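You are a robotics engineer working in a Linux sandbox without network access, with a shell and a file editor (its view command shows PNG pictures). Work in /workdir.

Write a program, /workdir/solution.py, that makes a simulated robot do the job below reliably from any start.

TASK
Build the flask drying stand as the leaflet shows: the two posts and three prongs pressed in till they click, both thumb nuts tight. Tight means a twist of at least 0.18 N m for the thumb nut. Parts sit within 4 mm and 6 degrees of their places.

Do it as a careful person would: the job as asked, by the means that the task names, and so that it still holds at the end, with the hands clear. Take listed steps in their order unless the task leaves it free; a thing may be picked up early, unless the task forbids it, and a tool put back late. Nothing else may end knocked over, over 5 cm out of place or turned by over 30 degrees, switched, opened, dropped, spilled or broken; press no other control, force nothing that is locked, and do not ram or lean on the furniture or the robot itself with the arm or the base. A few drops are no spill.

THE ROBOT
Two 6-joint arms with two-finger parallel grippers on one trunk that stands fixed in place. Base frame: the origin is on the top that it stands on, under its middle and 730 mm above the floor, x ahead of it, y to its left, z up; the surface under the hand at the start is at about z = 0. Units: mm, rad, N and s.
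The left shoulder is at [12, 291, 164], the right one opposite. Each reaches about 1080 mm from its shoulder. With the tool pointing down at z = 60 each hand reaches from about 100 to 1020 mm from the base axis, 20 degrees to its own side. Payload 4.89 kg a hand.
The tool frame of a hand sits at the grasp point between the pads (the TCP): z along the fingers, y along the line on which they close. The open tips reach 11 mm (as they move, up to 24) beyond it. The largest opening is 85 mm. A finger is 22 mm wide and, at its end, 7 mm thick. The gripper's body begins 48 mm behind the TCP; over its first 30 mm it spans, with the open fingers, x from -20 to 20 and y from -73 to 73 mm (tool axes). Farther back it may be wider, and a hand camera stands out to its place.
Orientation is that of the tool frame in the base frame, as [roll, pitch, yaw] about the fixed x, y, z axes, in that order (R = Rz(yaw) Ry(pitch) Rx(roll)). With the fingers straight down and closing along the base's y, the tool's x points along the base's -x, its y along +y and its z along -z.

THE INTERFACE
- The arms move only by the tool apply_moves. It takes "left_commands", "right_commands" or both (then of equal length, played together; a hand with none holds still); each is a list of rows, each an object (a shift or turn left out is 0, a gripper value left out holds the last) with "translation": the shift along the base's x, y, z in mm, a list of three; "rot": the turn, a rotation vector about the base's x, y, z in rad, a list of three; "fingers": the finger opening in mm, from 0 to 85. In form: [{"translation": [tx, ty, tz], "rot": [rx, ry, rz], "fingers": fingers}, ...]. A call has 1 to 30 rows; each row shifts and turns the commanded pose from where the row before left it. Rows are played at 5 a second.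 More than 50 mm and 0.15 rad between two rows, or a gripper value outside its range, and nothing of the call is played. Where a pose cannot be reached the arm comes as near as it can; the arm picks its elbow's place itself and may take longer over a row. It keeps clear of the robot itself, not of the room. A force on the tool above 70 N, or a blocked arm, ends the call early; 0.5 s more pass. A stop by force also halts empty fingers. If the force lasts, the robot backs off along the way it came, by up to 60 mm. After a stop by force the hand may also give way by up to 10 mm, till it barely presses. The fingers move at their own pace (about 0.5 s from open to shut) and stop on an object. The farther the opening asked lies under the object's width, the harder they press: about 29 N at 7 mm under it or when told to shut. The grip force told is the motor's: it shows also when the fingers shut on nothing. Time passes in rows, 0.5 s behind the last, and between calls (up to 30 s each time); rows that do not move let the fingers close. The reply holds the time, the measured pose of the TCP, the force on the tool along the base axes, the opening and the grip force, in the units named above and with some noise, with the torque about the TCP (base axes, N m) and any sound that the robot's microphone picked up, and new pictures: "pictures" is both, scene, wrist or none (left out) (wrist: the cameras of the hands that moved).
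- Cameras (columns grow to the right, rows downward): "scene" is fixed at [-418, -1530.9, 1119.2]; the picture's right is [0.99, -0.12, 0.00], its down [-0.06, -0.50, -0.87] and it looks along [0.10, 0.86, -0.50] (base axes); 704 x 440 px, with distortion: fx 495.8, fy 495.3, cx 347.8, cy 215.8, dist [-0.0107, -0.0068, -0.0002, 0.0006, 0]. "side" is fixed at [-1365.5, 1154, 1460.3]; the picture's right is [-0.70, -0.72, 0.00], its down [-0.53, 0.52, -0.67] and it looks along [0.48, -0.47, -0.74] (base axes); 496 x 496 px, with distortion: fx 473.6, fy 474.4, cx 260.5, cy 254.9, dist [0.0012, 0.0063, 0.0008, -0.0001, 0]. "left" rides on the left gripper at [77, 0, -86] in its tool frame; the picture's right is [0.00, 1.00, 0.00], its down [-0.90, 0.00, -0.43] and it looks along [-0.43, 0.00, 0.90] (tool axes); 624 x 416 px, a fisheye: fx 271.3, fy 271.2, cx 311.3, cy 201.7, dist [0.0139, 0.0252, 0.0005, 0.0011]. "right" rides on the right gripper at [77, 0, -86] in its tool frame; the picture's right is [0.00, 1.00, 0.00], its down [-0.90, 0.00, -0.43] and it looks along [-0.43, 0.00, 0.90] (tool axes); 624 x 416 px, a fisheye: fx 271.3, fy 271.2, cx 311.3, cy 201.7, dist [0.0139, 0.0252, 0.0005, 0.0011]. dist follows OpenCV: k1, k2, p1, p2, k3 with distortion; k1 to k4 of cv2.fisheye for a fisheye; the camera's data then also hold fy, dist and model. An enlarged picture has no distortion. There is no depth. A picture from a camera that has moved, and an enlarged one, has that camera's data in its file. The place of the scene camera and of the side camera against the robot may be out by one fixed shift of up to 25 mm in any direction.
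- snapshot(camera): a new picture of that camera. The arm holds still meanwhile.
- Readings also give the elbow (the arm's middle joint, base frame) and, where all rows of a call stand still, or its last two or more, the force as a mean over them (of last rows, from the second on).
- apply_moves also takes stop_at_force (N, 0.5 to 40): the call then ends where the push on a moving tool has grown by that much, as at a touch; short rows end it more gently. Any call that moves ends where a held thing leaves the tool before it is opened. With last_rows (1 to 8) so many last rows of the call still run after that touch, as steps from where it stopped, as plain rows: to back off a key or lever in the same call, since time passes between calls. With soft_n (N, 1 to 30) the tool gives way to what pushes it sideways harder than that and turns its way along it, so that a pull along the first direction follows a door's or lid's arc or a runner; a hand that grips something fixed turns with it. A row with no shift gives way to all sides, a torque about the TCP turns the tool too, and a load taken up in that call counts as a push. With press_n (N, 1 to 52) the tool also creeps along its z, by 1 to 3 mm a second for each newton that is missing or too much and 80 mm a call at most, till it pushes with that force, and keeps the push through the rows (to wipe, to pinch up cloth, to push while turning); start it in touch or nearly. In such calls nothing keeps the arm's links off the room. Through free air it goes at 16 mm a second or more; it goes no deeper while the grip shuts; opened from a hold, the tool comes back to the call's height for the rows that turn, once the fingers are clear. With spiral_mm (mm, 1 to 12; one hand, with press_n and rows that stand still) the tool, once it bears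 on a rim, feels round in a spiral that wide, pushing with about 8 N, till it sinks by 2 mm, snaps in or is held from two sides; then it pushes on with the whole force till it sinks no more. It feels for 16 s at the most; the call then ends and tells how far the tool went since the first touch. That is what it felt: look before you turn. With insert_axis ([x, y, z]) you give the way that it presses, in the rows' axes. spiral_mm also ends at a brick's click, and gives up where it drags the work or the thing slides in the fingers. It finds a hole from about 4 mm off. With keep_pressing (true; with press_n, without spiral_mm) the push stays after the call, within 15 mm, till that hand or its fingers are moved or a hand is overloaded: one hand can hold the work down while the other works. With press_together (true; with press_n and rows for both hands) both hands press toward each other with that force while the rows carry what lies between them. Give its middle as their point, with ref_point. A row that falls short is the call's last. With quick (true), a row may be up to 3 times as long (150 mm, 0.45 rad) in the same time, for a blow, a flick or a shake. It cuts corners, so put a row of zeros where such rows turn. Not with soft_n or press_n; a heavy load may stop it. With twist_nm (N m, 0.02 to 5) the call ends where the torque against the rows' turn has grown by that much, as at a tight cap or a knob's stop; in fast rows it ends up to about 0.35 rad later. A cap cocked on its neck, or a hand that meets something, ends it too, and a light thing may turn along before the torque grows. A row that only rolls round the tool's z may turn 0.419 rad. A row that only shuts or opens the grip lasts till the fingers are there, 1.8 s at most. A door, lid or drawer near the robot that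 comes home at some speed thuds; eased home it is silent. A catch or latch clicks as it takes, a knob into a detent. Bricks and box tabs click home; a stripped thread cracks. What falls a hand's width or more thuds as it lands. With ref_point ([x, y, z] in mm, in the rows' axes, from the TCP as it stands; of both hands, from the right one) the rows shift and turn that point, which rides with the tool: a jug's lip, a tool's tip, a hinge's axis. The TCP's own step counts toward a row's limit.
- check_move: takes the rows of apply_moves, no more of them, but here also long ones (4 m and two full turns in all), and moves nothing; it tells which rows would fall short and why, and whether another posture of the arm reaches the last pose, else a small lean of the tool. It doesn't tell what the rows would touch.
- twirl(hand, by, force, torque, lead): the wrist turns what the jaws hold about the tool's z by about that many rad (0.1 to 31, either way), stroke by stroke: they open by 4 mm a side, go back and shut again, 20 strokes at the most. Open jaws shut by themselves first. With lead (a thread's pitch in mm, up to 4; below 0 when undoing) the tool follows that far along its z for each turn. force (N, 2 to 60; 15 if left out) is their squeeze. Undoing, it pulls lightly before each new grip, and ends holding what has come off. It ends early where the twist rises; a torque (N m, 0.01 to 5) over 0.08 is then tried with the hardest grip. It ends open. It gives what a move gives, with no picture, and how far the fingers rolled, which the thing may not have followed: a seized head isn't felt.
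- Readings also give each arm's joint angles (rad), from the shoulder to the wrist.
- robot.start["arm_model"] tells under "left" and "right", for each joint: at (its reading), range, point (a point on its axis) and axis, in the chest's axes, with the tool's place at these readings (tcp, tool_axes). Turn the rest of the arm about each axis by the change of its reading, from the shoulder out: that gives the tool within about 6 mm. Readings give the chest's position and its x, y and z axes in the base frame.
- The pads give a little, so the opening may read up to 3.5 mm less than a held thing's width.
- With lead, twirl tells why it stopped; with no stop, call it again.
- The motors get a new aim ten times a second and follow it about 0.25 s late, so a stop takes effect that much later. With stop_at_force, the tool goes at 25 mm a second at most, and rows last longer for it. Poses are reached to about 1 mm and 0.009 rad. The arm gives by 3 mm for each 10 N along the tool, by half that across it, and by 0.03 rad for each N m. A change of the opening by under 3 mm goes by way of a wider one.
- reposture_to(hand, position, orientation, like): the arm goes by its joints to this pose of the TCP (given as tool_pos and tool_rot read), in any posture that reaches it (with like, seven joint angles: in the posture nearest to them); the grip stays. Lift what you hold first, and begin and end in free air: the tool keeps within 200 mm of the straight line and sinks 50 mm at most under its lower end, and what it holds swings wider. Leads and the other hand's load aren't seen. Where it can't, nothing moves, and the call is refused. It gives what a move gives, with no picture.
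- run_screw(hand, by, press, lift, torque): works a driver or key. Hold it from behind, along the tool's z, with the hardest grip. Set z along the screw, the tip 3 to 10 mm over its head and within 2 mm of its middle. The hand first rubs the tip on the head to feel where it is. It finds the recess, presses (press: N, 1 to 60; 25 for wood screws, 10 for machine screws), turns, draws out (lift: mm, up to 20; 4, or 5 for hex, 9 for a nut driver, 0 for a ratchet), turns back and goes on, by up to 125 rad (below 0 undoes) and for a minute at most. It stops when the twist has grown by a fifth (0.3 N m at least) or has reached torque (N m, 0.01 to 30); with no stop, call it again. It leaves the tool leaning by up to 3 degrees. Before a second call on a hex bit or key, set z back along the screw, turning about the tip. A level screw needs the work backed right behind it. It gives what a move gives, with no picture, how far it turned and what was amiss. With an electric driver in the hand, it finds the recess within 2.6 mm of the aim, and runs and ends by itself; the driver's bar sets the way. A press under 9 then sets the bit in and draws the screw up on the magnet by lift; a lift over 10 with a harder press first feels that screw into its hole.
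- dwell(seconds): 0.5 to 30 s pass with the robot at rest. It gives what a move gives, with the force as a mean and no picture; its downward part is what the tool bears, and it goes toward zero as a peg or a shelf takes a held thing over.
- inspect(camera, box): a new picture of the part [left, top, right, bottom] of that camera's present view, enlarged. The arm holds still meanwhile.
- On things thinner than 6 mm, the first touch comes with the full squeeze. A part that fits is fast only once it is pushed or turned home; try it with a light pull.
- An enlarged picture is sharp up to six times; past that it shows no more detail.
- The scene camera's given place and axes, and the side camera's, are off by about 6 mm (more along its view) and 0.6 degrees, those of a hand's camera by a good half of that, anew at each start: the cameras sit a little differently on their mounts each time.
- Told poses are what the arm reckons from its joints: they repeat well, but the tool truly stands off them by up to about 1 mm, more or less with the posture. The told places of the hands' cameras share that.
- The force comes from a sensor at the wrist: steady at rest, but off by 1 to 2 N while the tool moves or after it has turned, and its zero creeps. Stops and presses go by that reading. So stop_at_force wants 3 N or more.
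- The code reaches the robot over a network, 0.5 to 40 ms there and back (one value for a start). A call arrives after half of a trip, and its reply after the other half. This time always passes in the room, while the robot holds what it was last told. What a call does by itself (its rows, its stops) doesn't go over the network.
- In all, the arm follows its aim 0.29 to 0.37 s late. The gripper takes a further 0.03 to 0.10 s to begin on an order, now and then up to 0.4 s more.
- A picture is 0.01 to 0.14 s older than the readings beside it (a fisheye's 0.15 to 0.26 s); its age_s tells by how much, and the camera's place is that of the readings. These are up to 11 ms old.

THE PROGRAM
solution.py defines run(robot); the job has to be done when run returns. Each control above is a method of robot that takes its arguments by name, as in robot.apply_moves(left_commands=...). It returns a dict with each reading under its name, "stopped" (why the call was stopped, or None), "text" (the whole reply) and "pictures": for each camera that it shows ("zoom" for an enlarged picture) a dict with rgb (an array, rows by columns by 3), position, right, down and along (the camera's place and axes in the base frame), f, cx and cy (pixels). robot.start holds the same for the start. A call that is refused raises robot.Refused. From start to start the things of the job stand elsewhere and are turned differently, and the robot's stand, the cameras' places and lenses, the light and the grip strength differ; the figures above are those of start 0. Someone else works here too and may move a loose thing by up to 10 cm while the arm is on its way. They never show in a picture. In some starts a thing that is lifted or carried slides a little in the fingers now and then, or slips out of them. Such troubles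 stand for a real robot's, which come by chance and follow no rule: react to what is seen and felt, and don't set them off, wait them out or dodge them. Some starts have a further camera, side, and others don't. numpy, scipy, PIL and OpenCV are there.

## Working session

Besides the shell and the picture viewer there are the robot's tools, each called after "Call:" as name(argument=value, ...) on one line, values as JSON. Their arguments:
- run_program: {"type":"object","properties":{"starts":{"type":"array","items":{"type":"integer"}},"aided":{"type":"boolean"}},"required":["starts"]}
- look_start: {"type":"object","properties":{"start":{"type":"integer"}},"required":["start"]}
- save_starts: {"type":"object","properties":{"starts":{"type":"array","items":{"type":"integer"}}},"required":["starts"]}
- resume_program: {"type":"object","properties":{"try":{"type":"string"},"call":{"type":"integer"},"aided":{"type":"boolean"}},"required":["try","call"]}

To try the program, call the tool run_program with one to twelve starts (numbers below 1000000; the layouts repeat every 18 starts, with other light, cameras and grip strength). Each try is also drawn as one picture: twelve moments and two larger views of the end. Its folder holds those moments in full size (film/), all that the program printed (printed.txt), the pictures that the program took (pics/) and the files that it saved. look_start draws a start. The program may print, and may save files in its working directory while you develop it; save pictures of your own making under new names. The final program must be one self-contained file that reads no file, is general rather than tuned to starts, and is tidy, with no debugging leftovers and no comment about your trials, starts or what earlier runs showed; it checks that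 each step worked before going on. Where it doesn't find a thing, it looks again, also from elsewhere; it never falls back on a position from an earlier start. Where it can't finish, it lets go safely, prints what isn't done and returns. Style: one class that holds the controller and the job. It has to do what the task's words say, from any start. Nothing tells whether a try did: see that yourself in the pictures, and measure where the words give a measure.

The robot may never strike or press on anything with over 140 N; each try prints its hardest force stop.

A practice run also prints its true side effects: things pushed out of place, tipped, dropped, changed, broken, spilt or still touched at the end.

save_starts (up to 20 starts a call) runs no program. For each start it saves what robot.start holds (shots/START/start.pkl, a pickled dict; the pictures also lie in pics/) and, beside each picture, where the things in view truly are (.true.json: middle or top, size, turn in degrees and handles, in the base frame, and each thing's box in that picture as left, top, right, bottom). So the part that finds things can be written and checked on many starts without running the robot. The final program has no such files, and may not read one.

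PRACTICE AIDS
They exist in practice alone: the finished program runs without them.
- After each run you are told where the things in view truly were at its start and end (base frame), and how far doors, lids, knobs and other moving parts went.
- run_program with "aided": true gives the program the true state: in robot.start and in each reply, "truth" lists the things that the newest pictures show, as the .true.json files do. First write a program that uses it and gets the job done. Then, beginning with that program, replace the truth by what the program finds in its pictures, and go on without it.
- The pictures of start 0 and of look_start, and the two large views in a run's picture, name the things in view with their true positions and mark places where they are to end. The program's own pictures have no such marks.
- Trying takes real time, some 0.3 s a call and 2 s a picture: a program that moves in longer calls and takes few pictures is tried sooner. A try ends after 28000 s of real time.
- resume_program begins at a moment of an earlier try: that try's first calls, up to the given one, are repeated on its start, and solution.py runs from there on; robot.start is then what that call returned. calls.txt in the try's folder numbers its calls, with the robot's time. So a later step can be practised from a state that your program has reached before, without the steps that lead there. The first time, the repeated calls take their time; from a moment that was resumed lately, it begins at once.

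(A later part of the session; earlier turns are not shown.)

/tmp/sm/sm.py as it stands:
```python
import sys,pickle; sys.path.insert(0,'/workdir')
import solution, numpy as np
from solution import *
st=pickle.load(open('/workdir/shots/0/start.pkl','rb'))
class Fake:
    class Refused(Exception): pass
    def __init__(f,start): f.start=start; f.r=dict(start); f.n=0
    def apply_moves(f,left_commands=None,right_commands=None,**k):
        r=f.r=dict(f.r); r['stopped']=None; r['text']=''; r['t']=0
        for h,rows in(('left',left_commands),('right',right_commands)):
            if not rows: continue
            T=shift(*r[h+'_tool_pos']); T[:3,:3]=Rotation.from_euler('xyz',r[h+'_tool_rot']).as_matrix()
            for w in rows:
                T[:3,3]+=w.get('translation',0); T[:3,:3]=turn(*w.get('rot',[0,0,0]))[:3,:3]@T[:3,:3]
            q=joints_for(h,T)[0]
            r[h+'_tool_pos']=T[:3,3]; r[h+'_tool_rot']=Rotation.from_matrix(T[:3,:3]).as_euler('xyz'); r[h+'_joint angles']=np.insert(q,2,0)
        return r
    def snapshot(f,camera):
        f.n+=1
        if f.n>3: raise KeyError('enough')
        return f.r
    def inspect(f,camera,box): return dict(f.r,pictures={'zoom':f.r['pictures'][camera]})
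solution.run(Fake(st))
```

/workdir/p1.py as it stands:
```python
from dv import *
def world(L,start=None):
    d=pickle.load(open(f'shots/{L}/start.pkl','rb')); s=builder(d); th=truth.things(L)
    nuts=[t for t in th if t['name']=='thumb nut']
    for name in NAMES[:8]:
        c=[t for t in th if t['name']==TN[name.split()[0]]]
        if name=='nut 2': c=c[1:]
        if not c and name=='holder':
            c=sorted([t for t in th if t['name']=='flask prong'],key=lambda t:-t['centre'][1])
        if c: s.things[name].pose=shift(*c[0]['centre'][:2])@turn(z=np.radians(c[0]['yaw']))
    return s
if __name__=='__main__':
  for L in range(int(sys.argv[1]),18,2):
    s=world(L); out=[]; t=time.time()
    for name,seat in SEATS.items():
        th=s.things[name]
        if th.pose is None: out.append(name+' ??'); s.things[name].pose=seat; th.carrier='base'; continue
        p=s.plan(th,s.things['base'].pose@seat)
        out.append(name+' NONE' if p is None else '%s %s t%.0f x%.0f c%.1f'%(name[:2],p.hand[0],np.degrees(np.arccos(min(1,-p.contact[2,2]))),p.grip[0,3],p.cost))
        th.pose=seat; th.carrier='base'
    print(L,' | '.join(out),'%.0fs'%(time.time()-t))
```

```bash
cd /workdir; cat src/g_job.py
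```

```text
    # ------------------------------------------------------------ handling

    def holds(self, hand, thing):
        return -4.5 < self.gap(hand) - thing.kind.width < 2.5

    def lower(self, hand, depth, force, pace=2.0, up=UP):
        """Goes down till the tool has gone that deep or meets that force; tells whether it met it."""
        count = int(np.clip(np.ceil(depth / pace), 1, 30))
        rows = [row(-up * depth / count)] * count
        return bool(self.call('apply_moves', **{hand + '_commands': rows}, stop_at_force=force)['stopped'])

    def lift(self, hand, height):
        self.must(self.move(hand, shift(*height * approach(self.tool(hand))) @ self.tool(hand), speed=0.4))

    def press(self, hand, force, **options):
        if self.tool(hand)[2, 2] > -0.998:
            options['insert_axis'] = [0, 0, -1]
        self.call('apply_moves', **{hand + '_commands': [row()] * 5}, press_n=force, **options)

    def align(self, hand, pose, point=(0, 0, 0)):
        """Goes to a pose such that this point of the tool frame is as close to its place as the arm's steps allow."""
        self.must(self.move(hand, pose, rest=2, speed=0.6))
        for _ in range(3):
            twist = np.round(rotation_between(self.tool(hand), pose) / (1.15 * TURN_STEP)) * TURN_STEP
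            turned = shift(*self.tool(hand)[:3, 3]) @ turn(*twist) @ shift(*-self.tool(hand)[:3, 3]) @ self.tool(hand)
            travel = np.round((carry(pose, point) - carry(turned, point)) / (1.1 * SHIFT_STEP)) * SHIFT_STEP
            if not (travel[:2].any() or abs(travel[2]) > 1.5 or twist.any()):
                break
            self.must(self.call('apply_moves', **{hand + '_commands': [row(travel, twist), row(), row()]})['stopped'])

    def pick(self, thing, seat):
        """Grips a thing such that it can go onto this seat; tells whether there was a way."""
        for _ in range(4):
            for hand in HANDS:
                self.rise(hand)
            self.find(thing)
            stance = self.plan(thing, seat)
            if stance is None:
                return False
            hand, planned = stance.hand, self.pose_of(thing)
            self.follow(stance.ways)
            self.set_gap(hand, stance.gap)
            if self.is_there(hand, thing, stance.grip, planned):
                self.must(self.move(hand, self.pose_of(thing) @ inverse(planned) @ stance.above, rest=2, speed=0.6))
                if self.is_there(hand, thing, stance.grip, planned):
                    self.grasp(hand, thing, self.pose_of(thing) @ stance.grip, stance.hover)
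                    return True
        raise RuntimeError(f'the {thing.name} is not where it was seen')

    def is_there(self, hand, thing, grip, planned):
        """Looks whether a thing still lies as planned, with room for the hand round it."""
        view = self.snapshot(hand)
        if self.share_in_sight(thing, view) > 0.3 and not self.track(thing, view) and not thing.confirmed:
            gone = thing.carrier == 'holder' and not self.track(self.things['holder'], view)
            self.lose(self.things['holder'] if gone else thing)
            return False
        self.watch(view, self.things.get(thing.carrier, thing))
        pose = self.pose_of(thing)
        if thing.kind.turns > 4 and abs(pose[2, 2]) > 0.9:
            self.put(thing, shift(*(pose - planned)[:3, 3]) @ planned, thing.carrier)
        stance = apart(thing.kind, self.pose_of(thing), planned) < 15 and self.taking(hand, thing, grip)
        if stance and stance.gap < self.gap(hand) - 4:
            self.set_gap(hand, stance.gap)
        return bool(stance)

    def grasp(self, hand, thing, contact, hover):
        """Comes down round a thing, grips it and, unless it is on its seat already, lifts it clear."""
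        seated, aside = thing.carrier == 'base', self.way_out(thing)
        up, gap, thing.confirmed = approach(contact), self.gap(hand), False
        self.align(hand, shift(*hover * up) @ contact)
        if self.lower(hand, (self.tool(hand) - contact)[:3, 3] @ up, 7, 4, up):
            self.lift(hand, hover)
            raise RuntimeError(f'the fingers met something on the way down to the {thing.name}')
        self.set_gap(hand, 0)
        if not self.holds(hand, thing):
            self.set_gap(hand, gap)
            self.lift(hand, hover)
            raise RuntimeError(f'the fingers did not close on the {thing.name}')
        self.put(thing, self.pose_of(thing), hand)
        thing.pose[1, 3] -= carry(thing.pose, thing.kind.spots[0])[1]
        if not seated:
            if aside[:3, 3].any():
                self.must(self.move(hand, shift(z=2) @ aside @ self.tool(hand), speed=0.3))
            self.must(self.move(hand, shift(z=hover) @ self.tool(hand), speed=0.4))
            self.rise(hand)

    def measure_in_hand(self, hand, thing, view):
        """Measures how a thing sits between the pads, also if it has slid or swivelled; tells whether it shows there."""
        if not self.holds(hand, thing):
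            raise RuntimeError(f'the {thing.name} has left the fingers')
        pose, pads = self.pose_of(thing), self.tool(hand) @ shift(z=18)
        guesses = [shift(z=-slide) @ pose for slide in (0, 7, 14, 21, 28)]
        guesses += [pads @ turn(y=way * angle) @ inverse(pads) @ pose for angle in (0.1, 0.2, 0.3, 0.45, 0.6) for way in (-1, 1)]
        least, quality = 0.55, 0.0
        for guess in guesses:
            fit = self.fit(thing, [view], guess, HELD, frame=self.tool(hand))
            if fit.quality > least:
                self.put(thing, fit.pose, hand)
            quality = max(quality, fit.quality)
            least = max(0.7, quality + 0.1)
            if quality > 0.8:
                break
        return quality > 0.48

    def measure_base(self, hand, view):
        """Measures the base afresh, from beside the present pose if the held thing hides too much of it."""
        base, here = self.things['base'], self.tool(hand)
        for aside in (None, shift(y=85), shift(y=-85), shift(x=-90), shift(x=90)):
            if aside is not None:
                if self.slack(hand, straight(here, here @ aside)).min() < 0:
                    continue
                self.must(self.move(hand, here @ aside, rest=2))
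                view = self.snapshot(hand)
            found = self.share_in_sight(base, view) > 0.3 and self.track(base, view)
            if aside is not None:
                self.must(self.move(hand, here))
            if found:
                return
        self.lose(base)
        raise RuntimeError('the base is not where it was seen')

    def carry_to(self, hand, thing, seat):
        """Carries the held thing to high above a seat; gives the stance for setting it down, or None if there is none."""
        stances = self.settings(hand, thing, inverse(thing.pose), seat, self.joints(hand)[5])
        return next((stance for stance in stances[:4] if self.reach(hand, stance.postures)), None)

    def bring(self, hand, thing):
        """Brings the held part to just above its seat; tells whether it is held such that this could be done."""
        base, seat = self.things['base'], SEATS[thing.name]
        for _ in range(3):
            stance = self.carry_to(hand, thing, base.pose @ seat)
            if stance is None:
                return False
            view = self.snapshot(hand)
            if not self.measure_in_hand(hand, thing, view):
                return False
            self.measure_base(hand, view)
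            contact = base.pose @ seat @ stance.spin @ inverse(thing.pose)
            if length((contact - stance.contact)[:3, 3]) < 35 and length(rotation_between(contact, stance.contact)) < 0.1:
                break
        else:
            raise RuntimeError(f'the {thing.name} and its seat keep moving')
        for height in (12, 6):
            above = shift(z=thing.kind.lead_in + height) @ base.pose @ seat @ stance.spin
            self.align(hand, above @ inverse(thing.pose), thing.pose[:3, 3])
            if height > 6:
                view = self.snapshot(hand)
                self.measure_in_hand(hand, thing, view)
                if self.share_in_sight(base, view) > 0.3:
                    self.track(base, view)
        return True

    def insert(self, hand, thing):
        """Lowers the held thing onto its seat, feeling for the way in if it catches, and presses it home."""
        seat = self.things['base'].pose @ SEATS[thing.name]
        level = seat[2, 3] + THREAD * (thing.kind is KINDS['nut'])
        before = min(self.catches, len(self.pegs_in()))

        def missing():
            return self.pose_of(thing)[2, 3] - level

        def home():
            return self.catches > before if thing.name in IN_HOLDER else missing() < 2.5

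        self.lower(hand, missing() + 3, 4.5)
        self.press(hand, thing.kind.push)
        if not home():
            self.press(hand, max(8, thing.kind.push), spiral_mm=4)
            self.lower(hand, missing() + 3, 4.5)
            self.press(hand, thing.kind.push)
        if not (self.holds(hand, thing) and home()):
            self.lift(hand, thing.kind.lead_in + 12 - missing())
            thing.misfits += 1
            if thing.misfits % 2 == 0 and self.holds(hand, thing):
                self.shift_aside(thing)
                self.lose(thing)
            raise RuntimeError(f'the {thing.name} did not go home')
        yaw, step = rotation_between(seat, self.pose_of(thing))[2], 2 * np.pi / thing.kind.turns
        self.put(thing, seat @ turn(z=round(yaw / step) * step), 'base')

    def let_go(self, hand, thing):
        self.set_gap(hand, thing.kind.width + OPENING)
        top = carry(self.pose_of(thing), thing.kind.corners)[:, 2].max()
        self.lift(hand, max(20, top + 10 - self.lowest(self.tool(hand), self.gap(hand))))

    def set_down(self, hand, thing):
        """Lowers the held thing till it rests on something, and lets go."""
        self.lower(hand, self.lowest(self.tool(hand), self.gap(hand)) + 3, 4.5, pace=4)
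        self.put(thing, laid_flat(thing.kind, self.pose_of(thing)))
        self.let_go(hand, thing)

    def shift_aside(self, thing):
        """Puts a thing down on a free place of the table, upright or on its side, where it can be gripped better."""
        ways = (LYING, UPRIGHT) if thing.name in IN_HOLDER else (UPRIGHT, LYING)
        for place in (place for way in ways if way in thing.kind.looks for place in self.free_places(thing, way)):
            if thing.carrier in HANDS or self.pick(thing, place):
                hand = thing.carrier
                stance = self.carry_to(hand, thing, shift(z=6) @ place)
                if stance:
                    self.must(self.move(hand, shift(z=100) @ stance.contact, rest=2))
                    thing.pose = thing.pose @ inverse(stance.spin)
                    return self.set_down(hand, thing)
        push = thing.carrier is None and self.plan_push(thing)
        if not push:
            raise RuntimeError(f'found no way to handle the {thing.name}')
        return self.nudge(thing, push)

    def nudge(self, thing, push):
        """Pushes a thing out of a tight corner with the shut finger tips."""
        hand, back = push.hand, -push.start[:3, 2]
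        self.follow(push.ways)
        self.set_gap(hand, 0)
        self.align(hand, shift(*40 * back) @ push.start)
        if not self.lower(hand, (self.tool(hand) - push.start)[:3, 3] @ back, 5, 3, back):
            self.lower(hand, push.stroke, 7, 4, -push.way)
            self.must(self.move(hand, shift(*-2 * push.way) @ self.tool(hand)))
            thing.pose = shift(*push.drift) @ thing.pose
        self.lose(thing)
        self.must(self.move(hand, self.drawn_back(self.tool(hand), 0)))

    # ------------------------------------------------------------ the thumb nuts

    def roll(self, hand, angle, before=(), pace=0.4, sink=0.0, **options):
        """Plays these rows, then turns the hand clockwise seen from above; gives the stop and the torque at rest."""
        count = max(1, int(np.ceil(abs(angle) / pace)))
        rows = [*before, *[row((0, 0, -sink / count), (0, 0, -angle / count))] * count, row(), row(), row()]
        reply = self.call('apply_moves', **{hand + '_commands': rows}, **options)
        return reply['stopped'], reply[hand + '_wrist_torque'][2]

    def room_to_roll(self, hand, nut, way, most=STROKE):
        """How far the hand can roll this way round the nut."""
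        angle = 0.0
        while angle < most and self.slack(hand, self.tool(hand) @ turn(z=way * (angle + 0.25)), nut.name)[0] > -2:
            angle += 0.2
        return angle

    def twist_home(self, hand, nut, idle):
        """Twists a gripped nut on in small steps and opens; tells whether it has borne the twist of a tight nut."""
        room, torque = self.room_to_roll(hand, nut, 1, 1.6), idle
        while room > 0.05 and torque - idle < TWIST_AIM - 0.02:
            angle = min(room, np.clip((TWIST_AIM - torque + idle) / 0.6, 0.06, 0.3))
            stopped, torque = self.roll(hand, angle, pace=0.08)
            self.must(stopped)
            room -= angle
        return torque - self.roll(hand, 0, [{'fingers': nut.kind.width + 10}])[1] > TIGHT

    def tighten(self, hand, nut):
        """Runs the gripped nut down its stud stroke by stroke and twists it tight; ends with the fingers open."""
        place = carry(self.pose_of(nut), [0, 0, finger_reach(nut.kind.width) + 5])
        stopped, _ = self.roll(hand, self.room_to_roll(hand, nut, 1), twist_nm=0.15)
        for _ in range(40):
            self.must(self.roll(hand, -self.room_to_roll(hand, nut, -1), [{'fingers': nut.kind.width + 10}])[0])
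            mend = np.round((place - self.tool(hand)[:3, 3]) / (1.1 * SHIFT_STEP)) * SHIFT_STEP
            grip = [row(mend), row(), {'fingers': 0}]
            if stopped:
                idle = self.readings[hand + '_wrist_torque'][2]
                self.must(self.roll(hand, 0, grip, sink=SHIFT_STEP)[0])
                if self.holds(hand, nut) and self.twist_home(hand, nut, idle):
                    return
                stopped = None
            else:
                stopped, _ = self.roll(hand, self.room_to_roll(hand, nut, 1), grip, sink=SHIFT_STEP, twist_nm=0.15)
            if self.gap(hand) < nut.kind.width - 4.5:
                self.lose(nut)
                raise RuntimeError(f'the {nut.name} is off its stud')
        raise RuntimeError(f'the {nut.name} did not come tight')

    # ------------------------------------------------------------ the job

    def push_home(self, thing):
        """Presses on top of a part with the shut finger tips; tells whether it stands as low as it should."""
        first, pose = self.hand_at_work(), self.pose_of(thing)
        top = carry(pose, [0, 0, thing.kind.corners[:, 2].max() + finger_reach(0)])
        self.rise(first)
        yaw = np.arctan2(-self.tool(first)[1, 0], -self.tool(first)[0, 0])
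        for hand, spin in product((first, other_hand(first)), (0, 1, -1, 2, -2, 3)):
            contact = shift(*top) @ turn(z=yaw + spin) @ DOWN
            postures = joints_for(hand, straight(contact, shift(z=max(20, 232 - top[2])) @ contact))
            if self.rooms(hand, postures, 0, handled=thing.name).min() > 0 and self.reach(hand, postures):
                self.set_gap(hand, 0)
                self.align(hand, shift(z=10) @ contact)
                self.lower(hand, 13, 4.5)
                self.press(hand, 12)
                height = self.tool(hand)[2, 3] - top[2]
                self.lift(hand, 20)
                self.set_gap(hand, thing.kind.width + OPENING)
                return abs(height) < 3
        raise RuntimeError(f'found no way to press on the {thing.name}')

    def pegs_in(self):
        return [name for name in IN_HOLDER if self.things[name].carrier == 'base']

    def mend_catches(self):
        """Presses the pegs home again while a catch that was heard to pop out has not snapped back in."""
        for name in reversed(self.pegs_in()):
            if self.catches < len(self.pegs_in()):
                cap = self.things[name.replace('post', 'nut')]
                self.push_home(cap if cap.carrier == 'base' else self.things[name])
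        return True

    def install(self, thing):
        """One go at a part: takes it, brings it to its seat, fixes it there and looks; tells whether it is in."""
        base, seat = self.things['base'], SEATS[thing.name]
        self.find(base)
        if thing.carrier not in HANDS and not self.pick(thing, base.pose @ seat):
            if thing.carrier != 'base':
                self.shift_aside(thing)
            return False
        hand = thing.carrier
        if length((self.pose_of(thing) - base.pose @ seat)[:3, 3]) > 10 and not self.bring(hand, thing):
            self.shift_aside(thing)
            return False
        self.insert(hand, thing)
        if thing.kind is KINDS['nut']:
            self.tighten(hand, thing)
        self.let_go(hand, thing)
        if thing.kind is KINDS['nut'] and not self.push_home(thing):
            raise RuntimeError(f'the {thing.name} is not down on the shelf')
        self.rise(hand)
        view = self.snapshot(hand)
        if self.share_in_sight(base, view) > 0.3:
            self.refit(base, view)
        if not self.sits(thing, view):
            self.lose(thing)
            raise RuntimeError(f'the {thing.name} does not show on its seat')
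        thing.done = True
        return True

    def recover(self):
        """Notes what has left the fingers; opens empty hands and takes them up."""
        for hand in HANDS:
            thing = self.held_by(hand)
            if thing and not self.holds(hand, thing):
                self.lose(thing)
            if self.held_by(hand) is None:
                if self.readings[hand + '_finger_force'] > 2:
                    self.set_gap(hand, min(85, self.gap(hand) + OPENING))
                self.rise(hand)

    def persist(self, step, *arguments):
        """Tries a step, with a fresh start after each setback; tells whether it has worked."""
        for _ in range(ATTEMPTS):
            try:
                self.recover()
                if step(*arguments):
                    return True
            except (RuntimeError, self.robot.Refused) as setback:
                print(f'Setback: {setback}')
        return False

    def stand_back(self):
        """Puts down what a hand still holds, and takes the arm clear of the stand."""
        for hand in (hand for hand in HANDS if self.held_by(hand)):
            try:
                self.shift_aside(self.held_by(hand))
            except RuntimeError:
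                if self.held_by(hand) and self.holds(hand, self.held_by(hand)):
                    self.set_down(hand, self.held_by(hand))
        hand = self.hand_at_work()
        self.rise(hand)
        any(self.reach(hand, [parked]) for parked in PARKINGS[3::4])
        return True

    def look_round(self):
        """Finds the things on the table and calibrates both hand cameras."""
        for hand in HANDS:
            self.must(self.move(hand, shift(z=430 - self.tool(hand)[2, 3]) @ self.tool(hand)))
        self.search(*[self.things[name] for name in NAMES[:3]])
        for hand in sorted(set(HANDS) - self.calibrated, key=lambda hand: hand != self.hand_at_work()):
            self.calibrate(hand)
        self.search(*self.things.values())
        return True

    def build(self):
        if self.persist(self.look_round):
            for name in SEATS:
                if not (self.persist(self.install, self.things[name]) and self.persist(self.mend_catches)):
                    break
        self.persist(self.stand_back)
        left = [name for name in SEATS if not self.things[name].done]
        left += ['a catch that was heard to pop out'] * (self.catches < len(self.pegs_in()))
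        print('Not done: ' + ', '.join(left) if left else 'The stand is built.')


def run(robot):
    StandBuilder(robot).build()
```

```bash
cd /workdir; sleep 240; cat /tmp/gl0.txt /tmp/gl1.txt; pgrep -f gl.py; cat fk.py | head -50
```

```text
ok  56 nut 2 295 true [85.0, 31.0, 9.0] 0 got (array([83., 27.,  9.]), 1) 2s
ok  56 nut 2 324 true [85.0, 31.0, 9.0] 0 got (array([83., 26.,  9.]), 1) 2s
ok  56 nut 2 351 true [85.0, 31.0, 9.0] 0 got (array([83., 26.,  9.]), 1) 2s
ok  56 nut 2 378 true [85.0, 31.0, 9.0] 0 got (array([83., 27.,  9.]), 1) 2s
ok  56 nut 2 392 true [85.0, 31.0, 9.0] 0 got (array([83., 26.,  9.]), 1) 2s
ok  56 nut 2 427 true [85.0, 31.0, 9.0] 0 got (array([82., 27.,  9.]), 1) 2s
ok  56 nut 2 429 true [85.0, 31.0, 9.0] 0 got (array([84., 27.,  9.]), 1) 2s
ok  56 nut 2 456 true [85.0, 31.0, 9.0] 0 got (array([83., 27.,  9.]), 1) 1s
ok  56 nut 2 458 true [85.0, 31.0, 9.0] 0 got (array([83., 25.,  9.]), 1) 2s
BAD 64 prong 3 544 true [313.0, 94.0, 91.0] 0 got None 2s
BAD 64 prong 3 547 true [313.0, 94.0, 91.0] 0 got None 2s
ok  66 prong 1 1393 true [291.0, -209.0, 73.0] 15 got (array([ 287., -210.,   63.]), 1) 2s
hid 66 prong 2 1409 true [285.0, -243.0, 70.0] 0 got None 2s
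ok  66 prong 2 1468 true [65.0, 108.0, 7.0] 91 got (array([ 64., 109.,   8.]), 0) 2s
ok  66 prong 3 1507 true [240.0, -86.0, 20.0] 76 got (array([243., -88.,  18.]), 0) 2s
ok  68 prong 1 354 true [399.0, 34.0, 7.0] 91 got (array([399.,  35.,   8.]), 0) 2s
BAD 68 prong 2 386 true [433.0, -149.0, 24.0] 106 got (array([345.,  45.,  42.]), 0) 2s
ok  68 prong 2 401 true [433.0, -149.0, 24.0] 106 got (array([ 435., -146.,   19.]), 0) 2s
BAD 70 prong 1 311 true [427.0, -356.0, 70.0] 0 got (array([373., -55.,  87.]), 1) 2s
hid 72 nut 1 252 true [394.0, -116.0, 9.0] 180 got (array([643., 410.,  38.]), 0) 1s
ok  72 nut 1 254 true [394.0, -116.0, 9.0] 180 got (array([ 388., -106.,   38.]), 0) 1s
ok  72 nut 1 350 true [181.0, 39.0, 9.0] 180 got (array([179.,  39.,   9.]), -1) 1s
ok  72 nut 1 448 true [126.0, -258.0, 9.0] 180 got (array([ 125., -261.,    9.]), -1) 1s
ok  72 nut 2 504 true [457.0, -5.0, 9.0] 180 got (array([454.,  -7.,   9.]), -1) 1s
ok  72 nut 2 519 true [457.0, -5.0, 9.0] 180 got (array([455.,  -9.,   9.]), 1) 2s
ok  72 prong 3 1786 true [481.0, -362.0, 7.0] 91 got (array([ 480., -363.,    8.]), 0) 2s
ok  72 prong 3 1818 true [237.0, 132.0, 7.0] 91 got (array([237., 133.,  18.]), 0) 2s
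ok  74 prong 1 253 true [332.0, -166.0, 22.0] 73 got (array([ 330., -165.,   18.]), 0) 2s
ok  74 prong 1 270 true [332.0, -166.0, 22.0] 73 got (array([ 329., -165.,   18.]), 0) 2s
ok  74 prong 2 300 true [362.0, -214.0, 7.0] 91 got (array([ 361., -211.,   19.]), 0) 2s
ok  74 prong 2 314 true [362.0, -214.0, 7.0] 91 got (array([ 360., -214.,    8.]), 0) 2s
ok  74 prong 2 399 true [376.0, 314.0, 7.0] 91 got (array([374., 312.,   8.]), 0) 2s
ok  74 prong 3 459 true [348.0, -206.0, 7.0] 91 got (array([ 348., -205.,    8.]), 0) 2s
ok  76 nut 1 341 true [421.0, -376.0, 14.0] 90 got (array([ 418., -364.,   38.]), 0) 1s
ok  76 nut 1 356 true [421.0, -376.0, 14.0] 90 got (array([ 421., -376.,   14.]), 0) 2s
ok  76 prong 2 852 true [355.0, -54.0, 7.0] 91 got (array([353., -51.,  19.]), 0) 2s
hid 67 nut 1 488 true [361.0, 13.0, 38.0] 90 got (array([659., 438.,  14.]), 0) 1s
ok  67 nut 1 507 true [361.0, 13.0, 38.0] 90 got (array([365.,  15.,  33.]), 1) 2s
ok  67 nut 2 1597 true [321.0, -371.0, 9.0] 0 got (array([ 321., -374.,    9.]), 1) 1s
ok  67 prong 1 1658 true [493.0, -142.0, 7.0] 91 got (array([ 493., -143.,    8.]), 0) 2s
ok  67 prong 2 1691 true [463.0, -250.0, 18.0] 101 got (array([ 462., -251.,   19.]), 0) 2s
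ok  69 nut 1 410 true [58.0, -169.0, 9.0] 0 got (array([  58., -172.,    9.]), 1) 1s
ok  69 nut 2 468 true [322.0, -135.0, 9.0] 0 got (array([ 323., -138.,    9.]), 1) 1s
hid 69 prong 3 768 true [457.0, -287.0, 70.0] 12 got (array([350.,  45.,  63.]), 1) 2s
ok  69 prong 3 783 true [457.0, -287.0, 70.0] 12 got (array([ 455., -290.,   63.]), 1) 2s
ok  71 prong 1 1833 true [530.0, 23.0, 7.0] 91 got (array([530.,  22.,   8.]), 0) 2s
ok  71 prong 3 1896 true [257.0, -25.0, 7.0] 91 got (array([258., -26.,   8.]), 0) 2s
ok  73 nut 1 352 true [362.0, -123.0, 9.0] 180 got (array([ 362., -126.,    9.]), 1) 1s
ok  73 nut 2 470 true [525.0, -46.0, 9.0] 180 got (array([526., -48.,   9.]), -1) 1s
ok  73 prong 1 506 true [452.0, 20.0, 7.0] 91 got (array([452.,  20.,   8.]), 0) 2s
73 prong 3 566 ?? [452.64 -47.99  19.13]
ok  75 nut 1 772 true [537.0, 104.0, 11.0] 16 got (array([533., 101.,  33.]), 1) 2s
ok  75 nut 1 788 true [537.0, 104.0, 11.0] 16 got (array([535., 100.,   9.]), 1) 2s
ok  75 prong 1 857 true [466.0, -255.0, 70.0] 9 got (array([ 465., -254.,   63.]), 1) 2s
ok  75 prong 2 886 true [466.0, -255.0, 70.0] 9 got (array([ 465., -253.,   63.]), 1) 2s
ok  75 prong 3 1002 true [393.0, -184.0, 7.0] 91 got (array([ 394., -185.,    8.]), 0) 2s
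ok  77 prong 2 733 true [404.0, -126.0, 7.0] 91 got (array([ 405., -126.,    8.]), 0) 2s
ok  77 prong 2 748 true [404.0, -126.0, 7.0] 91 got (array([ 403., -127.,   18.]), 0) 2s
ok  77 prong 3 778 true [286.0, -21.0, 37.0] 84 got (array([288., -21.,  32.]), 0) 2s
ok  77 prong 3 794 true [286.0, -21.0, 37.0] 84 got (array([287., -22.,  32.]), 0) 2s
ok  77 prong 3 886 true [173.0, -174.0, 7.0] 91 got (array([ 173., -175.,    8.]), 0) 2s
from p1 import *
class Fake:
    class Refused(Exception): pass
    def __init__(f,start): f.start={k:v for k,v in start.items() if k!='pictures'}; f.r=dict(f.start); f.rows=0
    def apply_moves(f,left_commands=None,right_commands=None,**k):
        r=f.r=dict(f.r); r['stopped']=None
        for h,rows in(('left',left_commands),('right',right_commands)):
            if not rows: continue
            T=shift(*r[h+'_tool_pos']); T[:3,:3]=Rotation.from_euler('xyz',r[h+'_tool_rot']).as_matrix()
            for w in rows:
                f.rows+=1; T[:3,3]+=w.get('translation',0); T[:3,:3]=turn(*w.get('rot',[0,0,0]))[:3,:3]@T[:3,:3]
                if 'fingers' in w: r[h+'_finger_gap']=w['fingers']
            q=joints_for(h,T)[0]
            if not np.isfinite(q).all(): r['stopped']='unreachable'; continue
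            r[h+'_tool_pos']=T[:3,3]; r[h+'_tool_rot']=Rotation.from_matrix(T[:3,:3]).as_euler('xyz'); r[h+'_joint angles']=np.insert(q,2,0)
        return r
HOLD={6:(425,-330,-95),11:(305,-446,-109),12:(290,-190,-90),5:(323,-235,-91)}
def fake(L):
    s=world(L); s.robot=Fake(s.readings)
    import glob
    for d in glob.glob('runs/016_start%d'%L):
        st=pickle.load(open(d+'/states.pkl','rb')); k=sorted(st)[30]; s.things['holder'].pose=st[k]['things']['holder'][0]
    for t in s.things.values(): t.found=t.pose is not None
    for h in HANDS: s.move(h,shift(z=430-s.tool(h)[2,3])@s.tool(h))
    return s
def play(s,L,verbose=True):
    out=[]
    for h in HANDS:
        n=sum(s.reach(h,[q]) for q in s.views_over(h,s.things['base'].pose[:3,3],[235,370]))
        if n<5: out.append('calib %s %d'%(h,n))
    for name,seat in SEATS.items():
        th=s.things[name]; S=s.things['base'].pose@seat
        if th.pose is not None:
          for goal in [S]+s.free_places(th,UPRIGHT):
            p=s.plan(th,goal)
            if p: break
          if p is None: out.append(name+' NO PLAN')
          else:
            h=p.hand; s.follow(p.ways); tl=np.degrees(np.arccos(min(1,-p.contact[2,2])))
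            if tl>1 or goal is not S or p.ways.gap<90 or p.grip[0,3]**2>100: out.append("%s %s t%.0f x%.0f gap%.0f%s"%(name,h[0],tl,p.grip[0,3],p.ways.gap,"" if goal is S else " aside"))
            s.set_gap(h,th.kind.width); s.move(h,p.contact); s.put(th,s.pose_of(th),h); s.move(h,p.above); s.rise(h)
            if not any(s.reach(h,q.postures) for q in s.settings(h,th,inverse(th.pose),goal,s.joints(h)[5])[:4]): out.append(name+' NO SET')
            s.set_gap(h,th.kind.width+OPENING)
        th.pose=seat; th.carrier='base'
    s.stand_back()
    return out
if __name__=='__main__':
  for L in range(int(sys.argv[1]),18,2):
    s=fake(L); t=time.time(); out=play(s,L)
    print(L,out,'rows',s.robot.rows,'%.0fs'%(time.time()-t),s.joints('left')[:3],s.joints('right')[:3])
```

```bash
cd /workdir; (python3 fk.py 0 > /tmp/fk0.txt 2>&1 &) ; python3 fk.py 1 > /tmp/fk1.txt 2>&1; sleep 20; cat /tmp/fk0.txt /tmp/fk1.txt; cd /tmp/sm; python3 sm.py 2>&1 | tail -3; cat /workdir/tail.py; cat /workdir/extra_drop2.py
```

```text
0 [] rows 931 9s [-1.8  -0.25  1.6 ] [-1.2  -0.25  1.6 ]
2 ['nut 1 r t23 x0 gap290 aside', 'prong 3 r t15 x0 gap549'] rows 787 21s [-2.3  0.3  0.7] [-1.2  -0.25  1.6 ]
4 ['grid r t0 x-60 gap102', 'cup l t0 x0 gap71'] rows 981 9s [-1.8  -0.25  1.6 ] [-1.2  -0.25  1.6 ]
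6 [] rows 1060 10s [-1.8  -0.25  1.6 ] [-1.2  -0.25  1.6 ]
8 ['grid r t0 x-75 gap90'] rows 928 10s [-1.8  -0.25  1.6 ] [-1.2  -0.25  1.6 ]
10 ['nut 1 l t15 x0 gap71 aside'] rows 969 10s [-1.2  -0.25  1.6 ] [-2.75  0.3   0.7 ]
12 ['nut 1 l t0 x0 gap85'] rows 1131 9s [-1.2  -0.25  1.6 ] [-2.75  0.3   0.7 ]
14 ['grid r t0 x45 gap93'] rows 937 8s [-1.8  -0.25  1.6 ] [-1.2  -0.25  1.6 ]
16 [] rows 921 8s [-1.8  -0.25  1.6 ] [-1.2  -0.25  1.6 ]
1 [] rows 935 11s [-1.8  -0.25  1.6 ] [-1.2  -0.25  1.6 ]
3 [] rows 929 11s [-1.8  -0.25  1.6 ] [-1.2  -0.25  1.6 ]
5 ['shelf l t0 x-60 gap432'] rows 896 12s [-1.8  -0.25  1.6 ] [-1.2  -0.25  1.6 ]
7 ['nut 1 l t0 x0 gap82'] rows 858 10s [-1.2  -0.25  1.6 ] [-2.75  0.3   0.7 ]
9 ['grid r t0 x30 gap91', 'nut 2 l t8 x0 gap403 aside'] rows 961 13s [-1.2  -0.25  1.6 ] [-2.3  0.3  0.7]
11 ['nut 1 l t15 x0 gap65 aside'] rows 960 8s [-1.8  -0.25  1.6 ] [-1.2  -0.25  1.6 ]
13 [] rows 904 10s [-1.8  -0.25  1.6 ] [-1.2  -0.25  1.6 ]
15 ['grid l t8 x-45 gap359'] rows 946 9s [ 0.4  -0.25  1.6 ] [-2.75 -0.25  1.6 ]
17 ['grid r t0 x0 gap78'] rows 873 8s [-1.8  -0.25  1.6 ] [-1.2  -0.25  1.6 ]
              ^^^^^^^^^^^^^^^^^^^^^^^^
KeyError: 'enough'



# ======== development tracing
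import pickle, time, copy, traceback
_TN={'leaflet':'drying stand leaflet','base':'drying stand base','holder':'peg holder','grid':'draining grid','shelf':'slotted shelf','cup':'brush cup','nut':'thumb nut','post':'square post','prong':'flask prong'}
np.set_printoptions(suppress=True,precision=2,linewidth=250)
class Traced(StandBuilder):
    hush=0
    def loose_fit(s,*a):
        s.hush=1
        try: return super().loose_fit(*a)
        finally: s.hush=0
    def __init__(s,robot):
        s.log=open('log.txt','w'); s.n=0; s.depth=0; s.states={}; s.truth=[]; s.marks={}
        super().__init__(robot)
    def say(s,*a): s.log.write(' '*s.depth+' '.join(str(x) for x in a)+'\n'); s.log.flush()
    def state(s):
        return dict(readings={a:b for a,b in s.readings.items() if a not in('pictures','arm_model','text')},things={n:(None if t.pose is None else t.pose.copy(),t.carrier) for n,t in s.things.items()},flags={n:(t.found,t.done) for n,t in s.things.items()},catches=s.catches,mount=copy.deepcopy(s.mount_error),colour=dict(s.table_colour))
    def call(s,control,**k):
        if control in('snapshot','inspect'): s.states[s.n+1]=dict(s.state(),control=control,args=k)
        try: r=super().call(control,**k)
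        except Exception as e:
            s.say('#REFUSED',control,e); raise
        s.n+=1
        h=k.get('hand') or k.get('camera') or ('left' if 'left_commands' in k else 'right' if 'right_commands' in k else s.hand_at_work())
        if control in('snapshot','inspect'):
            s.states[s.n]['truth']=r.get('truth')
            s.say('#%d'%s.n,control,h,k.get('box',''),('HEARD '+r['heard']) if r.get('heard') else '')
            if control=='snapshot' and r.get('truth'): s.truth=r['truth']
        else:
            o={a:b for a,b in k.items() if not a.endswith('commands') and a!='hand'}; rows=k.get(h+'_commands',[])
            s.say('#%d'%s.n,'t%.0f'%r['t'],control if control!='apply_moves' else 'mv%d'%len(rows),h[0],o or '',r[h+'_tool_pos'],'F',r[h+'_ft_force'],'Tz',r[h+'_wrist_torque'][2],'g',r[h+'_finger_gap'],('STOP '+r['stopped'][:110]) if r['stopped'] else '',('HEARD '+r['heard']) if r.get('heard') else '',*[l[:150] for l in r['text'].split('\n') if 'since the first touch' in l])
        return r
    def err(s,thing):
        if not s.known(thing): return 'unknown'
        P=s.pose_of(thing); c=carry(P,thing.kind.middle); out='at %s yaw %.1f tilt %.1f'%(c.round(1),np.degrees(np.arctan2(P[1,0],P[0,0])),np.degrees(np.arccos(np.clip(P[2,2],-1,1))))
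        tr=[t for t in s.truth if t['name']==_TN[thing.name.split()[0]]]
        if tr:
            t=min(tr,key=lambda t:length(c-t['centre'])); out+=' | TRUE d %s yaw %s tilt %s'%((c-t['centre']).round(1),t['yaw'],t.get('tilt'))
        return out
def _wrap(name):
    f=getattr(StandBuilder,name)
    def g(s,*a,**k):
        th=[x for x in a if hasattr(x,'kind')]; t0=time.process_time()
        quiet=name in('plan_push','fit','plan','candidates','twist_home','room_to_roll')
        if name=='install': s.marks[s.n]=s.state()
        if not quiet: s.say('>',name,*[x.name for x in th],*[x for x in a if isinstance(x,(str,int))]); s.depth+=1
        try: r=f(s,*a,**k)
        except Exception as e:
            if not quiet: s.depth-=1
            s.say('< EXC',name,repr(e)[:200]); raise
        if not quiet: s.depth-=1
        if name=='fit' and s.hush: pass
        elif name=='fit': s.say('fit',th[0].name,'q %.2f seen %.2f'%(r.quality,r.seen),'moved',(r.pose-a[2])[:3,3],(1000*rotation_between(a[2],r.pose)).round(0),('mount %s strain %.1f'%(r.mount,r.strain)) if 'mount' in k else '')
        elif name=='candidates':
            if len(a)<3 or a[2]!=12 or r[0][0]<0.75: s.say('cand',th[0].name,a[2:3],[(round(x[0],2),*x[1][:2,3].round().tolist()) for x in r[:3]])
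        elif name=='plan': s.say('plan',th[0].name,r and (r.hand,r.contact[:3,3].round(),'tilt %.0f'%np.degrees(np.arccos(min(1,-r.contact[2,2]))),'cost %.1f'%r.cost),'%.1fs'%(time.process_time()-t0))
        elif name in('track','spot','measure_in_hand','in_place','examine'): s.say('<',name,r,s.err(th[0]),('inhand %s pitch %.1f'%(th[0].pose[:3,3],np.degrees(np.arctan2(th[0].pose[0,2],-th[0].pose[2,2])))) if th[0].carrier in HANDS else '')
        elif name=='plan_push': s.say('plan_push',th[0].name,r and (r.hand,r.point.round(),r.way,r.stroke,'gain %.0f'%r.gain),'%.1fs'%(time.process_time()-t0))
        elif name=='glimpse': s.say('<',name,None if r is None else (carry(r,th[0].kind.middle).round(),attitude(r)))
        elif r is not None and not r: s.say('<',name,r)
        return r
    setattr(Traced,name,g)
for _n in 'fit plan candidates track spot measure_in_hand calibrate pick grasp bring insert tighten twist_home push_home install shift_aside measure_base sits lose stand_back in_place glimpse examine set_down nudge plan_push'.split():
    if hasattr(StandBuilder,_n): _wrap(_n)
RESUME=None
def run(robot):
    global print
    s=Traced(robot); _p=print; print=lambda *a:(s.say('PRINT',*a),_p(*a))
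    try:
        if RESUME:
            st=pickle.loads(RESUME); s.mount_error=st['mount']; s.table_colour=st['colour']; s.calibrated=set(HANDS); s.catches=st['catches']
            for n,t in s.things.items(): (t.pose,t.carrier),(t.found,t.done)=st['things'][n],st['flags'][n]
            s.look_round=lambda:True; _i=s.install; s.install=lambda t:t.done or _i(t)
        s.build()
    except Exception: s.say(traceback.format_exc()); __import__('builtins').print(traceback.format_exc()[-300:])
    finally: pickle.dump(s.states,open('states.pkl','wb')); pickle.dump(s.marks,open('marks.pkl','wb'))


# ======== deliberate drops within a job
class Dropper(Traced):
    armed=None; count={}
    def grasp(s,hand,thing,*a):
        n=s.count[thing.name]=s.count.get(thing.name,0)+1
        s.armed=s.rng.uniform(*WINDOW) if n==1 and s.rng.uniform()<CHANCE[thing.name.split()[0]] else None
        return super().grasp(hand,thing,*a)
    def align(s,hand,*a):
        if s.held_by(hand): s.armed=None
        return super().align(hand,*a)
    def call(s,control,**k):
        if control=='apply_moves':
            hand='left' if 'left_commands' in k else 'right'; rows=k[hand+'_commands']; th=s.held_by(hand)
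            if th and s.armed is not None:
                n=max(0,int(s.armed/0.2))
                if n<len(rows):
                    rows=[dict(r) for r in rows[:n+4]]; rows[n]['fingers']=th.kind.width+7; s.armed=None; s.say('TEST DROP',th.name,'row',n)
                    super().call(control,**{hand+'_commands':rows+[row()]})
                    r=dict(super().call(control,**{hand+'_commands':[{'fingers':0}]*2})); r['stopped']='test drop'; return r
                s.armed-=0.2*len(rows)+0.5
        return super().call(control,**k)
    def tighten(s,hand,nut): pass
    def push_home(s,thing): return True if thing.name[:3]=='nut' else super().push_home(thing)
    def sits(s,thing,view): return True if thing.name[:3]=='nut' and s.flag else super().sits(thing,view)
    def let_go(s,*a): s.flag=a[1].carrier=='base'; return super().let_go(*a)
    def lose(s,t): s.flag=False; return super().lose(t)
    def build(s):
        global print,ATTEMPTS
        s.rng=np.random.default_rng(int(abs(s.readings['left_tool_pos'][0])*1000)); pr=print; print=lambda *a:s.say('PRINT',*a); ATTEMPTS=7; out=[]; s.flag=False
        s.persist(s.look_round)
        for name in SEATS:
            need={'shelf':['post 1','post 2'],'nut':['shelf']}.get(name.split()[0],[])
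            if all(s.things[x].done for x in need):
                n=s.n; ok=s.persist(s.install,s.things[name]); out.append('%s:%s%d'%(name.replace(' ',''),'' if ok else 'FAIL',s.n-n))
                if not ok:
                    s.persist(s.stand_back)
                    if not s.things[name].found: s.things[name].pose=s.things[name].carrier=None
        pr(' '.join(out))
WINDOW=(1.5,5.5); CHANCE=dict(grid=0.3,shelf=0.3,cup=0.8,post=0.8,nut=0.7,prong=0.7)
Traced=Dropper
```

```bash
cd /workdir; awk 'length>130{print FILENAME": "FNR": "length}' src/*.py; awk 'length>120' src/*.py | wc -l; python3 -m pyflakes main.py 2>&1 | head; python3 - <<'E'
import re,ast
src=open('/workdir/main.py').read()
t=ast.parse(src)
names=set()
for n in ast.walk(t):
    if isinstance(n,ast.FunctionDef): names.add(n.name)
for n in t.body:
    if isinstance(n,ast.Assign):
        for x in ast.walk(n.targets[0]):
            if isinstance(x,ast.Name): names.add(x.id)
for n in sorted(names):
    c=len(re.findall(r'\b%s\b'%n,src))
    if c<2: print('unused',n)
E
```

```text
src/b_parts.py: 44: 132
src/b_parts.py: 140: 134
src/f_plan.py: 23: 131
src/f_plan.py: 79: 152
49
python3.13: No module named pyflakes
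unused __init__
unused run
```

```bash
cd /workdir; rm -rf src_v6; cp -r src src_v6; awk 'length>120{print FILENAME":"FNR":"$0}' src/*.py | cut -c5-; cat ed.py
```

```text
b_parts.py:37:    return SimpleNamespace(blocks=blocks, looks=looks, held=list(held or looks[UPRIGHT].edges), turns=turns, corners=corners,
b_parts.py:44:    return [(colour, np.vstack([points(half_x * shares, [-half_y, half_y], [z]), points([-half_x, half_x], half_y * shares, [z])]))]
b_parts.py:58:COLLAR, ROD = hull(rim(0, 0, 12.7, 7.7), rim(0, 0, 24, 7.7), rim(0, 0, 25, 6.7)), hull(rim(0, 0, 25, 4), rim(0, 0, 102, 4))
b_parts.py:80:             ('dark', np.array([[x, y, 42] for x, y in SQUARE_SOCKETS] + [[x, y, 33] for x, y in ROUND_SOCKETS], float))],
b_parts.py:92:            [('green', np.vstack([points([-65, 0, 65], [-19, 19], [10]), points([-87, -32, 32, 87], [-24, 24], [10])]))],
b_parts.py:100:            [('pale', np.vstack([points([-111, -88, 88, 111], [-20, 20], [10]), points([-44, 0, 44], [-24, 24], [10])]))],
b_parts.py:108:                       beside('not blue', 38.5, 38.5, 10), [(rim(0, 0, 69.6, 24), 'blue'), (CUP_MOUTH, 'gap in white')]),
b_parts.py:110:                     [('not blue', np.vstack([points([0], [-32, 32], [10, 35, 60]), points([0], [-15, 15], [-12, 82])]))],
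b_parts.py:124:                           beside('not black', 24, 24, 9), [(KNURL, 'knob'), (HUB, 'knob'), (rim(0, 0, 0, 3.4), 'hole')])},
b_parts.py:128:        {UPRIGHT: look([('steel', np.vstack([points([-4, 4], [-4, 4], [125]), [[0, 0, 132]]]))], beside('wood', 17, 17, 125),
b_parts.py:131:         LYING: look([('steel', points([-7], [-3, 3], [6, 35, 63, 90, 119])), ('steel', points([0], [0], [131, 136, 141]))],
b_parts.py:134:                     [(points([-7], [-6.5, 6.5], [0.5, 124.5]), 'cool'), (STUD, None)], [(0, 0.21), (0, -0.21)], (0.04, 0.12))},
b_parts.py:140:                       [('not green', rim(0, 0, 116, 24)[::6])], [(PRONG_TIP, 'green'), (COLLAR, 'dark')], [(0, 0.28)], (0.12, 0.12)),
b_vision.py:49:    near = np.flatnonzero(rays @ towards > np.sqrt(max(towards @ towards - reach ** 2, 0)) - 1e9 * (length(towards) < reach))
b_vision.py:85:    return in_picture(view, project(view, points)) & (free_sight(view, unit(towards), occluders) > length(towards) - 0.3)
b_vision.py:247:    """Looks across each outline, this many mm each way, for the step that its cue names; end faces only from their front."""
b_vision.py:253:    shown = np.array([np.ptp(corners[:, 2]) > 0 or unit(eye - corners.mean(axis=0))[2] * np.sign(corners[0, 2] - 1) > 0.1
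b_vision.py:285:    offset = offsets[each, best] + pace * np.clip((after - before) / (4 * strength - 2 * (before + after) + 1e-6), -1, 1)
b_vision.py:314:        return np.concatenate([((project(view, carry(pose, one.spots)) - one.target) * one.normal).sum(axis=1) / one.scale
b_vision.py:328:            trust = weight * np.sqrt(share * len(edges)) / noise ** 2 / (1 + (miss / np.maximum(noise, radius / 4)) ** 2) ** 2
c_motion.py:81:        """The room left beyond the safety margins (below 0: too close); a row for each hazard, a column for each posture.
c_motion.py:99:        apart = np.where(np.arange(len(radii)) < len(ARM_RADII) + len(hand_spheres(gap)), 28.0, -8.0 if handled else 20.0)
c_motion.py:116:            rooms.append(distance[:, chosen >= HOUSING].min(axis=1, initial=np.inf) - self.leaflet_doubt * (name == 'leaflet'))
c_motion.py:154:                change = self.random.normal(size=6) * spread - self.random.uniform(0, 0.4) * np.array([0, 0.4, 0.6, 0, 0, 0])
c_motion.py:231:            self.must(self.move(hand, max(ends, key=lambda end: self.slack(hand, straight(here, end)).clip(max=0).mean())))
d_see.py:11:        image = (cv2.GaussianBlur(picture['rgb'].astype(np.float32), (0, 0), 0.6) + 8) * (WOOD / self.table_colour[hand])
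d_see.py:15:            focal=np.array([picture['f'], picture.get('fy', picture['f'])]), centre=np.array([picture['cx'], picture['cy']]),
d_see.py:16:            lens=picture['dist'] if fisheye else None, image=image, colours=colour_maps(image) if fisheye else None, blind=(),
d_see.py:51:            probes = own.probes + own.around if part is thing else part.kind.looks[UPRIGHT].probes[:1 if covered else None]
e_find.py:24:        return any(distance_to_blocks(core, self.pose_of(other), other.kind.blocks).min() < 2.5 for other in self.standing()
e_find.py:129:        return self.fit(thing, views, guess, [8, 8, 8, *self.look_of(thing, guess).sway, 0.12], radii=(8, 5, 3, 2, 1.2, 0.8, 0.8))
e_find.py:207:            guesses = [(score, guess) for score, guess in guesses if score > 0.58 and not self.taken(thing, shift(z=8) @ guess)
e_find.py:256:            fit = fit_pose(views, LEAFLET_EDGES, leaflet.pose, [10, 10, 0.3, 0.003, 0.003, 0.04], self.occluders(leaflet),
f_plan.py:23:                return SimpleNamespace(hand=hand, contact=contact, hover=hover, above=above, postures=postures, grip=grip, gap=gap,
f_plan.py:65:        """Tool poses in the thing's frame whose finger tips stay off the ground, here and at the seat; with their costs."""
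f_plan.py:70:        for spot, spin, tilt in product(range(len(shape.spots)), np.arange(shape.turns) * 2 * np.pi / shape.turns, TILTS):
f_plan.py:79:                yield 0.3 * (spot > 0) + length(np.subtract(shape.spots[spot], shape.spots[0])) / 120 + slants ** 2 @ [0.7, 0.9], 4 * slants.sum(), grip
f_plan.py:106:        rooms = [distance_to_blocks(spots, pose, blocks) for pose, blocks, name in self.obstacles() if name != thing.name]
f_plan.py:110:        liking = np.minimum(room, 70) - 0.02 * length(places[:, :2, 3] - [330, 0]) + self.random.uniform(0, 12, len(room))
f_plan.py:114:        """How far other things stand into the room that fingers and hand need to take a thing at each of these places."""
f_plan.py:118:            gaps = [distance_to_blocks(middles, pose, blocks) for pose, blocks, name in self.obstacles() if name != thing.name]
f_plan.py:126:        frame, corners, spots = heading(shape, thing.pose), carry(thing.pose, shape.corners), carry(thing.pose, shape.spots)
f_plan.py:139:            for offset, slant in product(np.linspace((face @ across).min() - 4, (face @ across).max() + 4, 5), (-0.45, 0, 0.45)):
f_plan.py:148:                    found.append(SimpleNamespace(point=point, outward=outward, way=way, stroke=stroke, drift=stroke * drift,
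f_plan.py:156:            pose = turn(z=np.arctan2(push.outward[1], push.outward[0]) + spin) @ turn(y=tilt) @ DOWN @ shift(z=-finger_reach(0))
g_job.py:89:        """Measures how a thing sits between the pads, also if it has slid or swivelled; tells whether it shows there."""
g_job.py:94:        guesses += [pads @ turn(y=way * angle) @ inverse(pads) @ pose for angle in (0.1, 0.2, 0.3, 0.45, 0.6) for way in (-1, 1)]
g_job.py:124:        """Carries the held thing to high above a seat; gives the stance for setting it down, or None if there is none."""
g_job.py:140:            if length((contact - stance.contact)[:3, 3]) < 35 and length(rotation_between(contact, stance.contact)) < 0.1:
def sub(f,a,b):
    f='/workdir/'+f; s=open(f).read(); assert s.count(a)==1,(f,a,s.count(a)); open(f,'w').write(s.replace(a,b))
def between(f,a,b,new):
    f='/workdir/'+f; s=open(f).read(); assert s.count(a)==1,(f,a,s.count(a)); i=s.index(a); j=s.index(b,i) if b else len(s); open(f,'w').write(s[:i]+new+s[j:])
A,B,V,C,D,E_,F,G=['src/'+n+'.py' for n in 'a_geom b_parts b_vision c_motion d_see e_find f_plan g_job'.split()]
```

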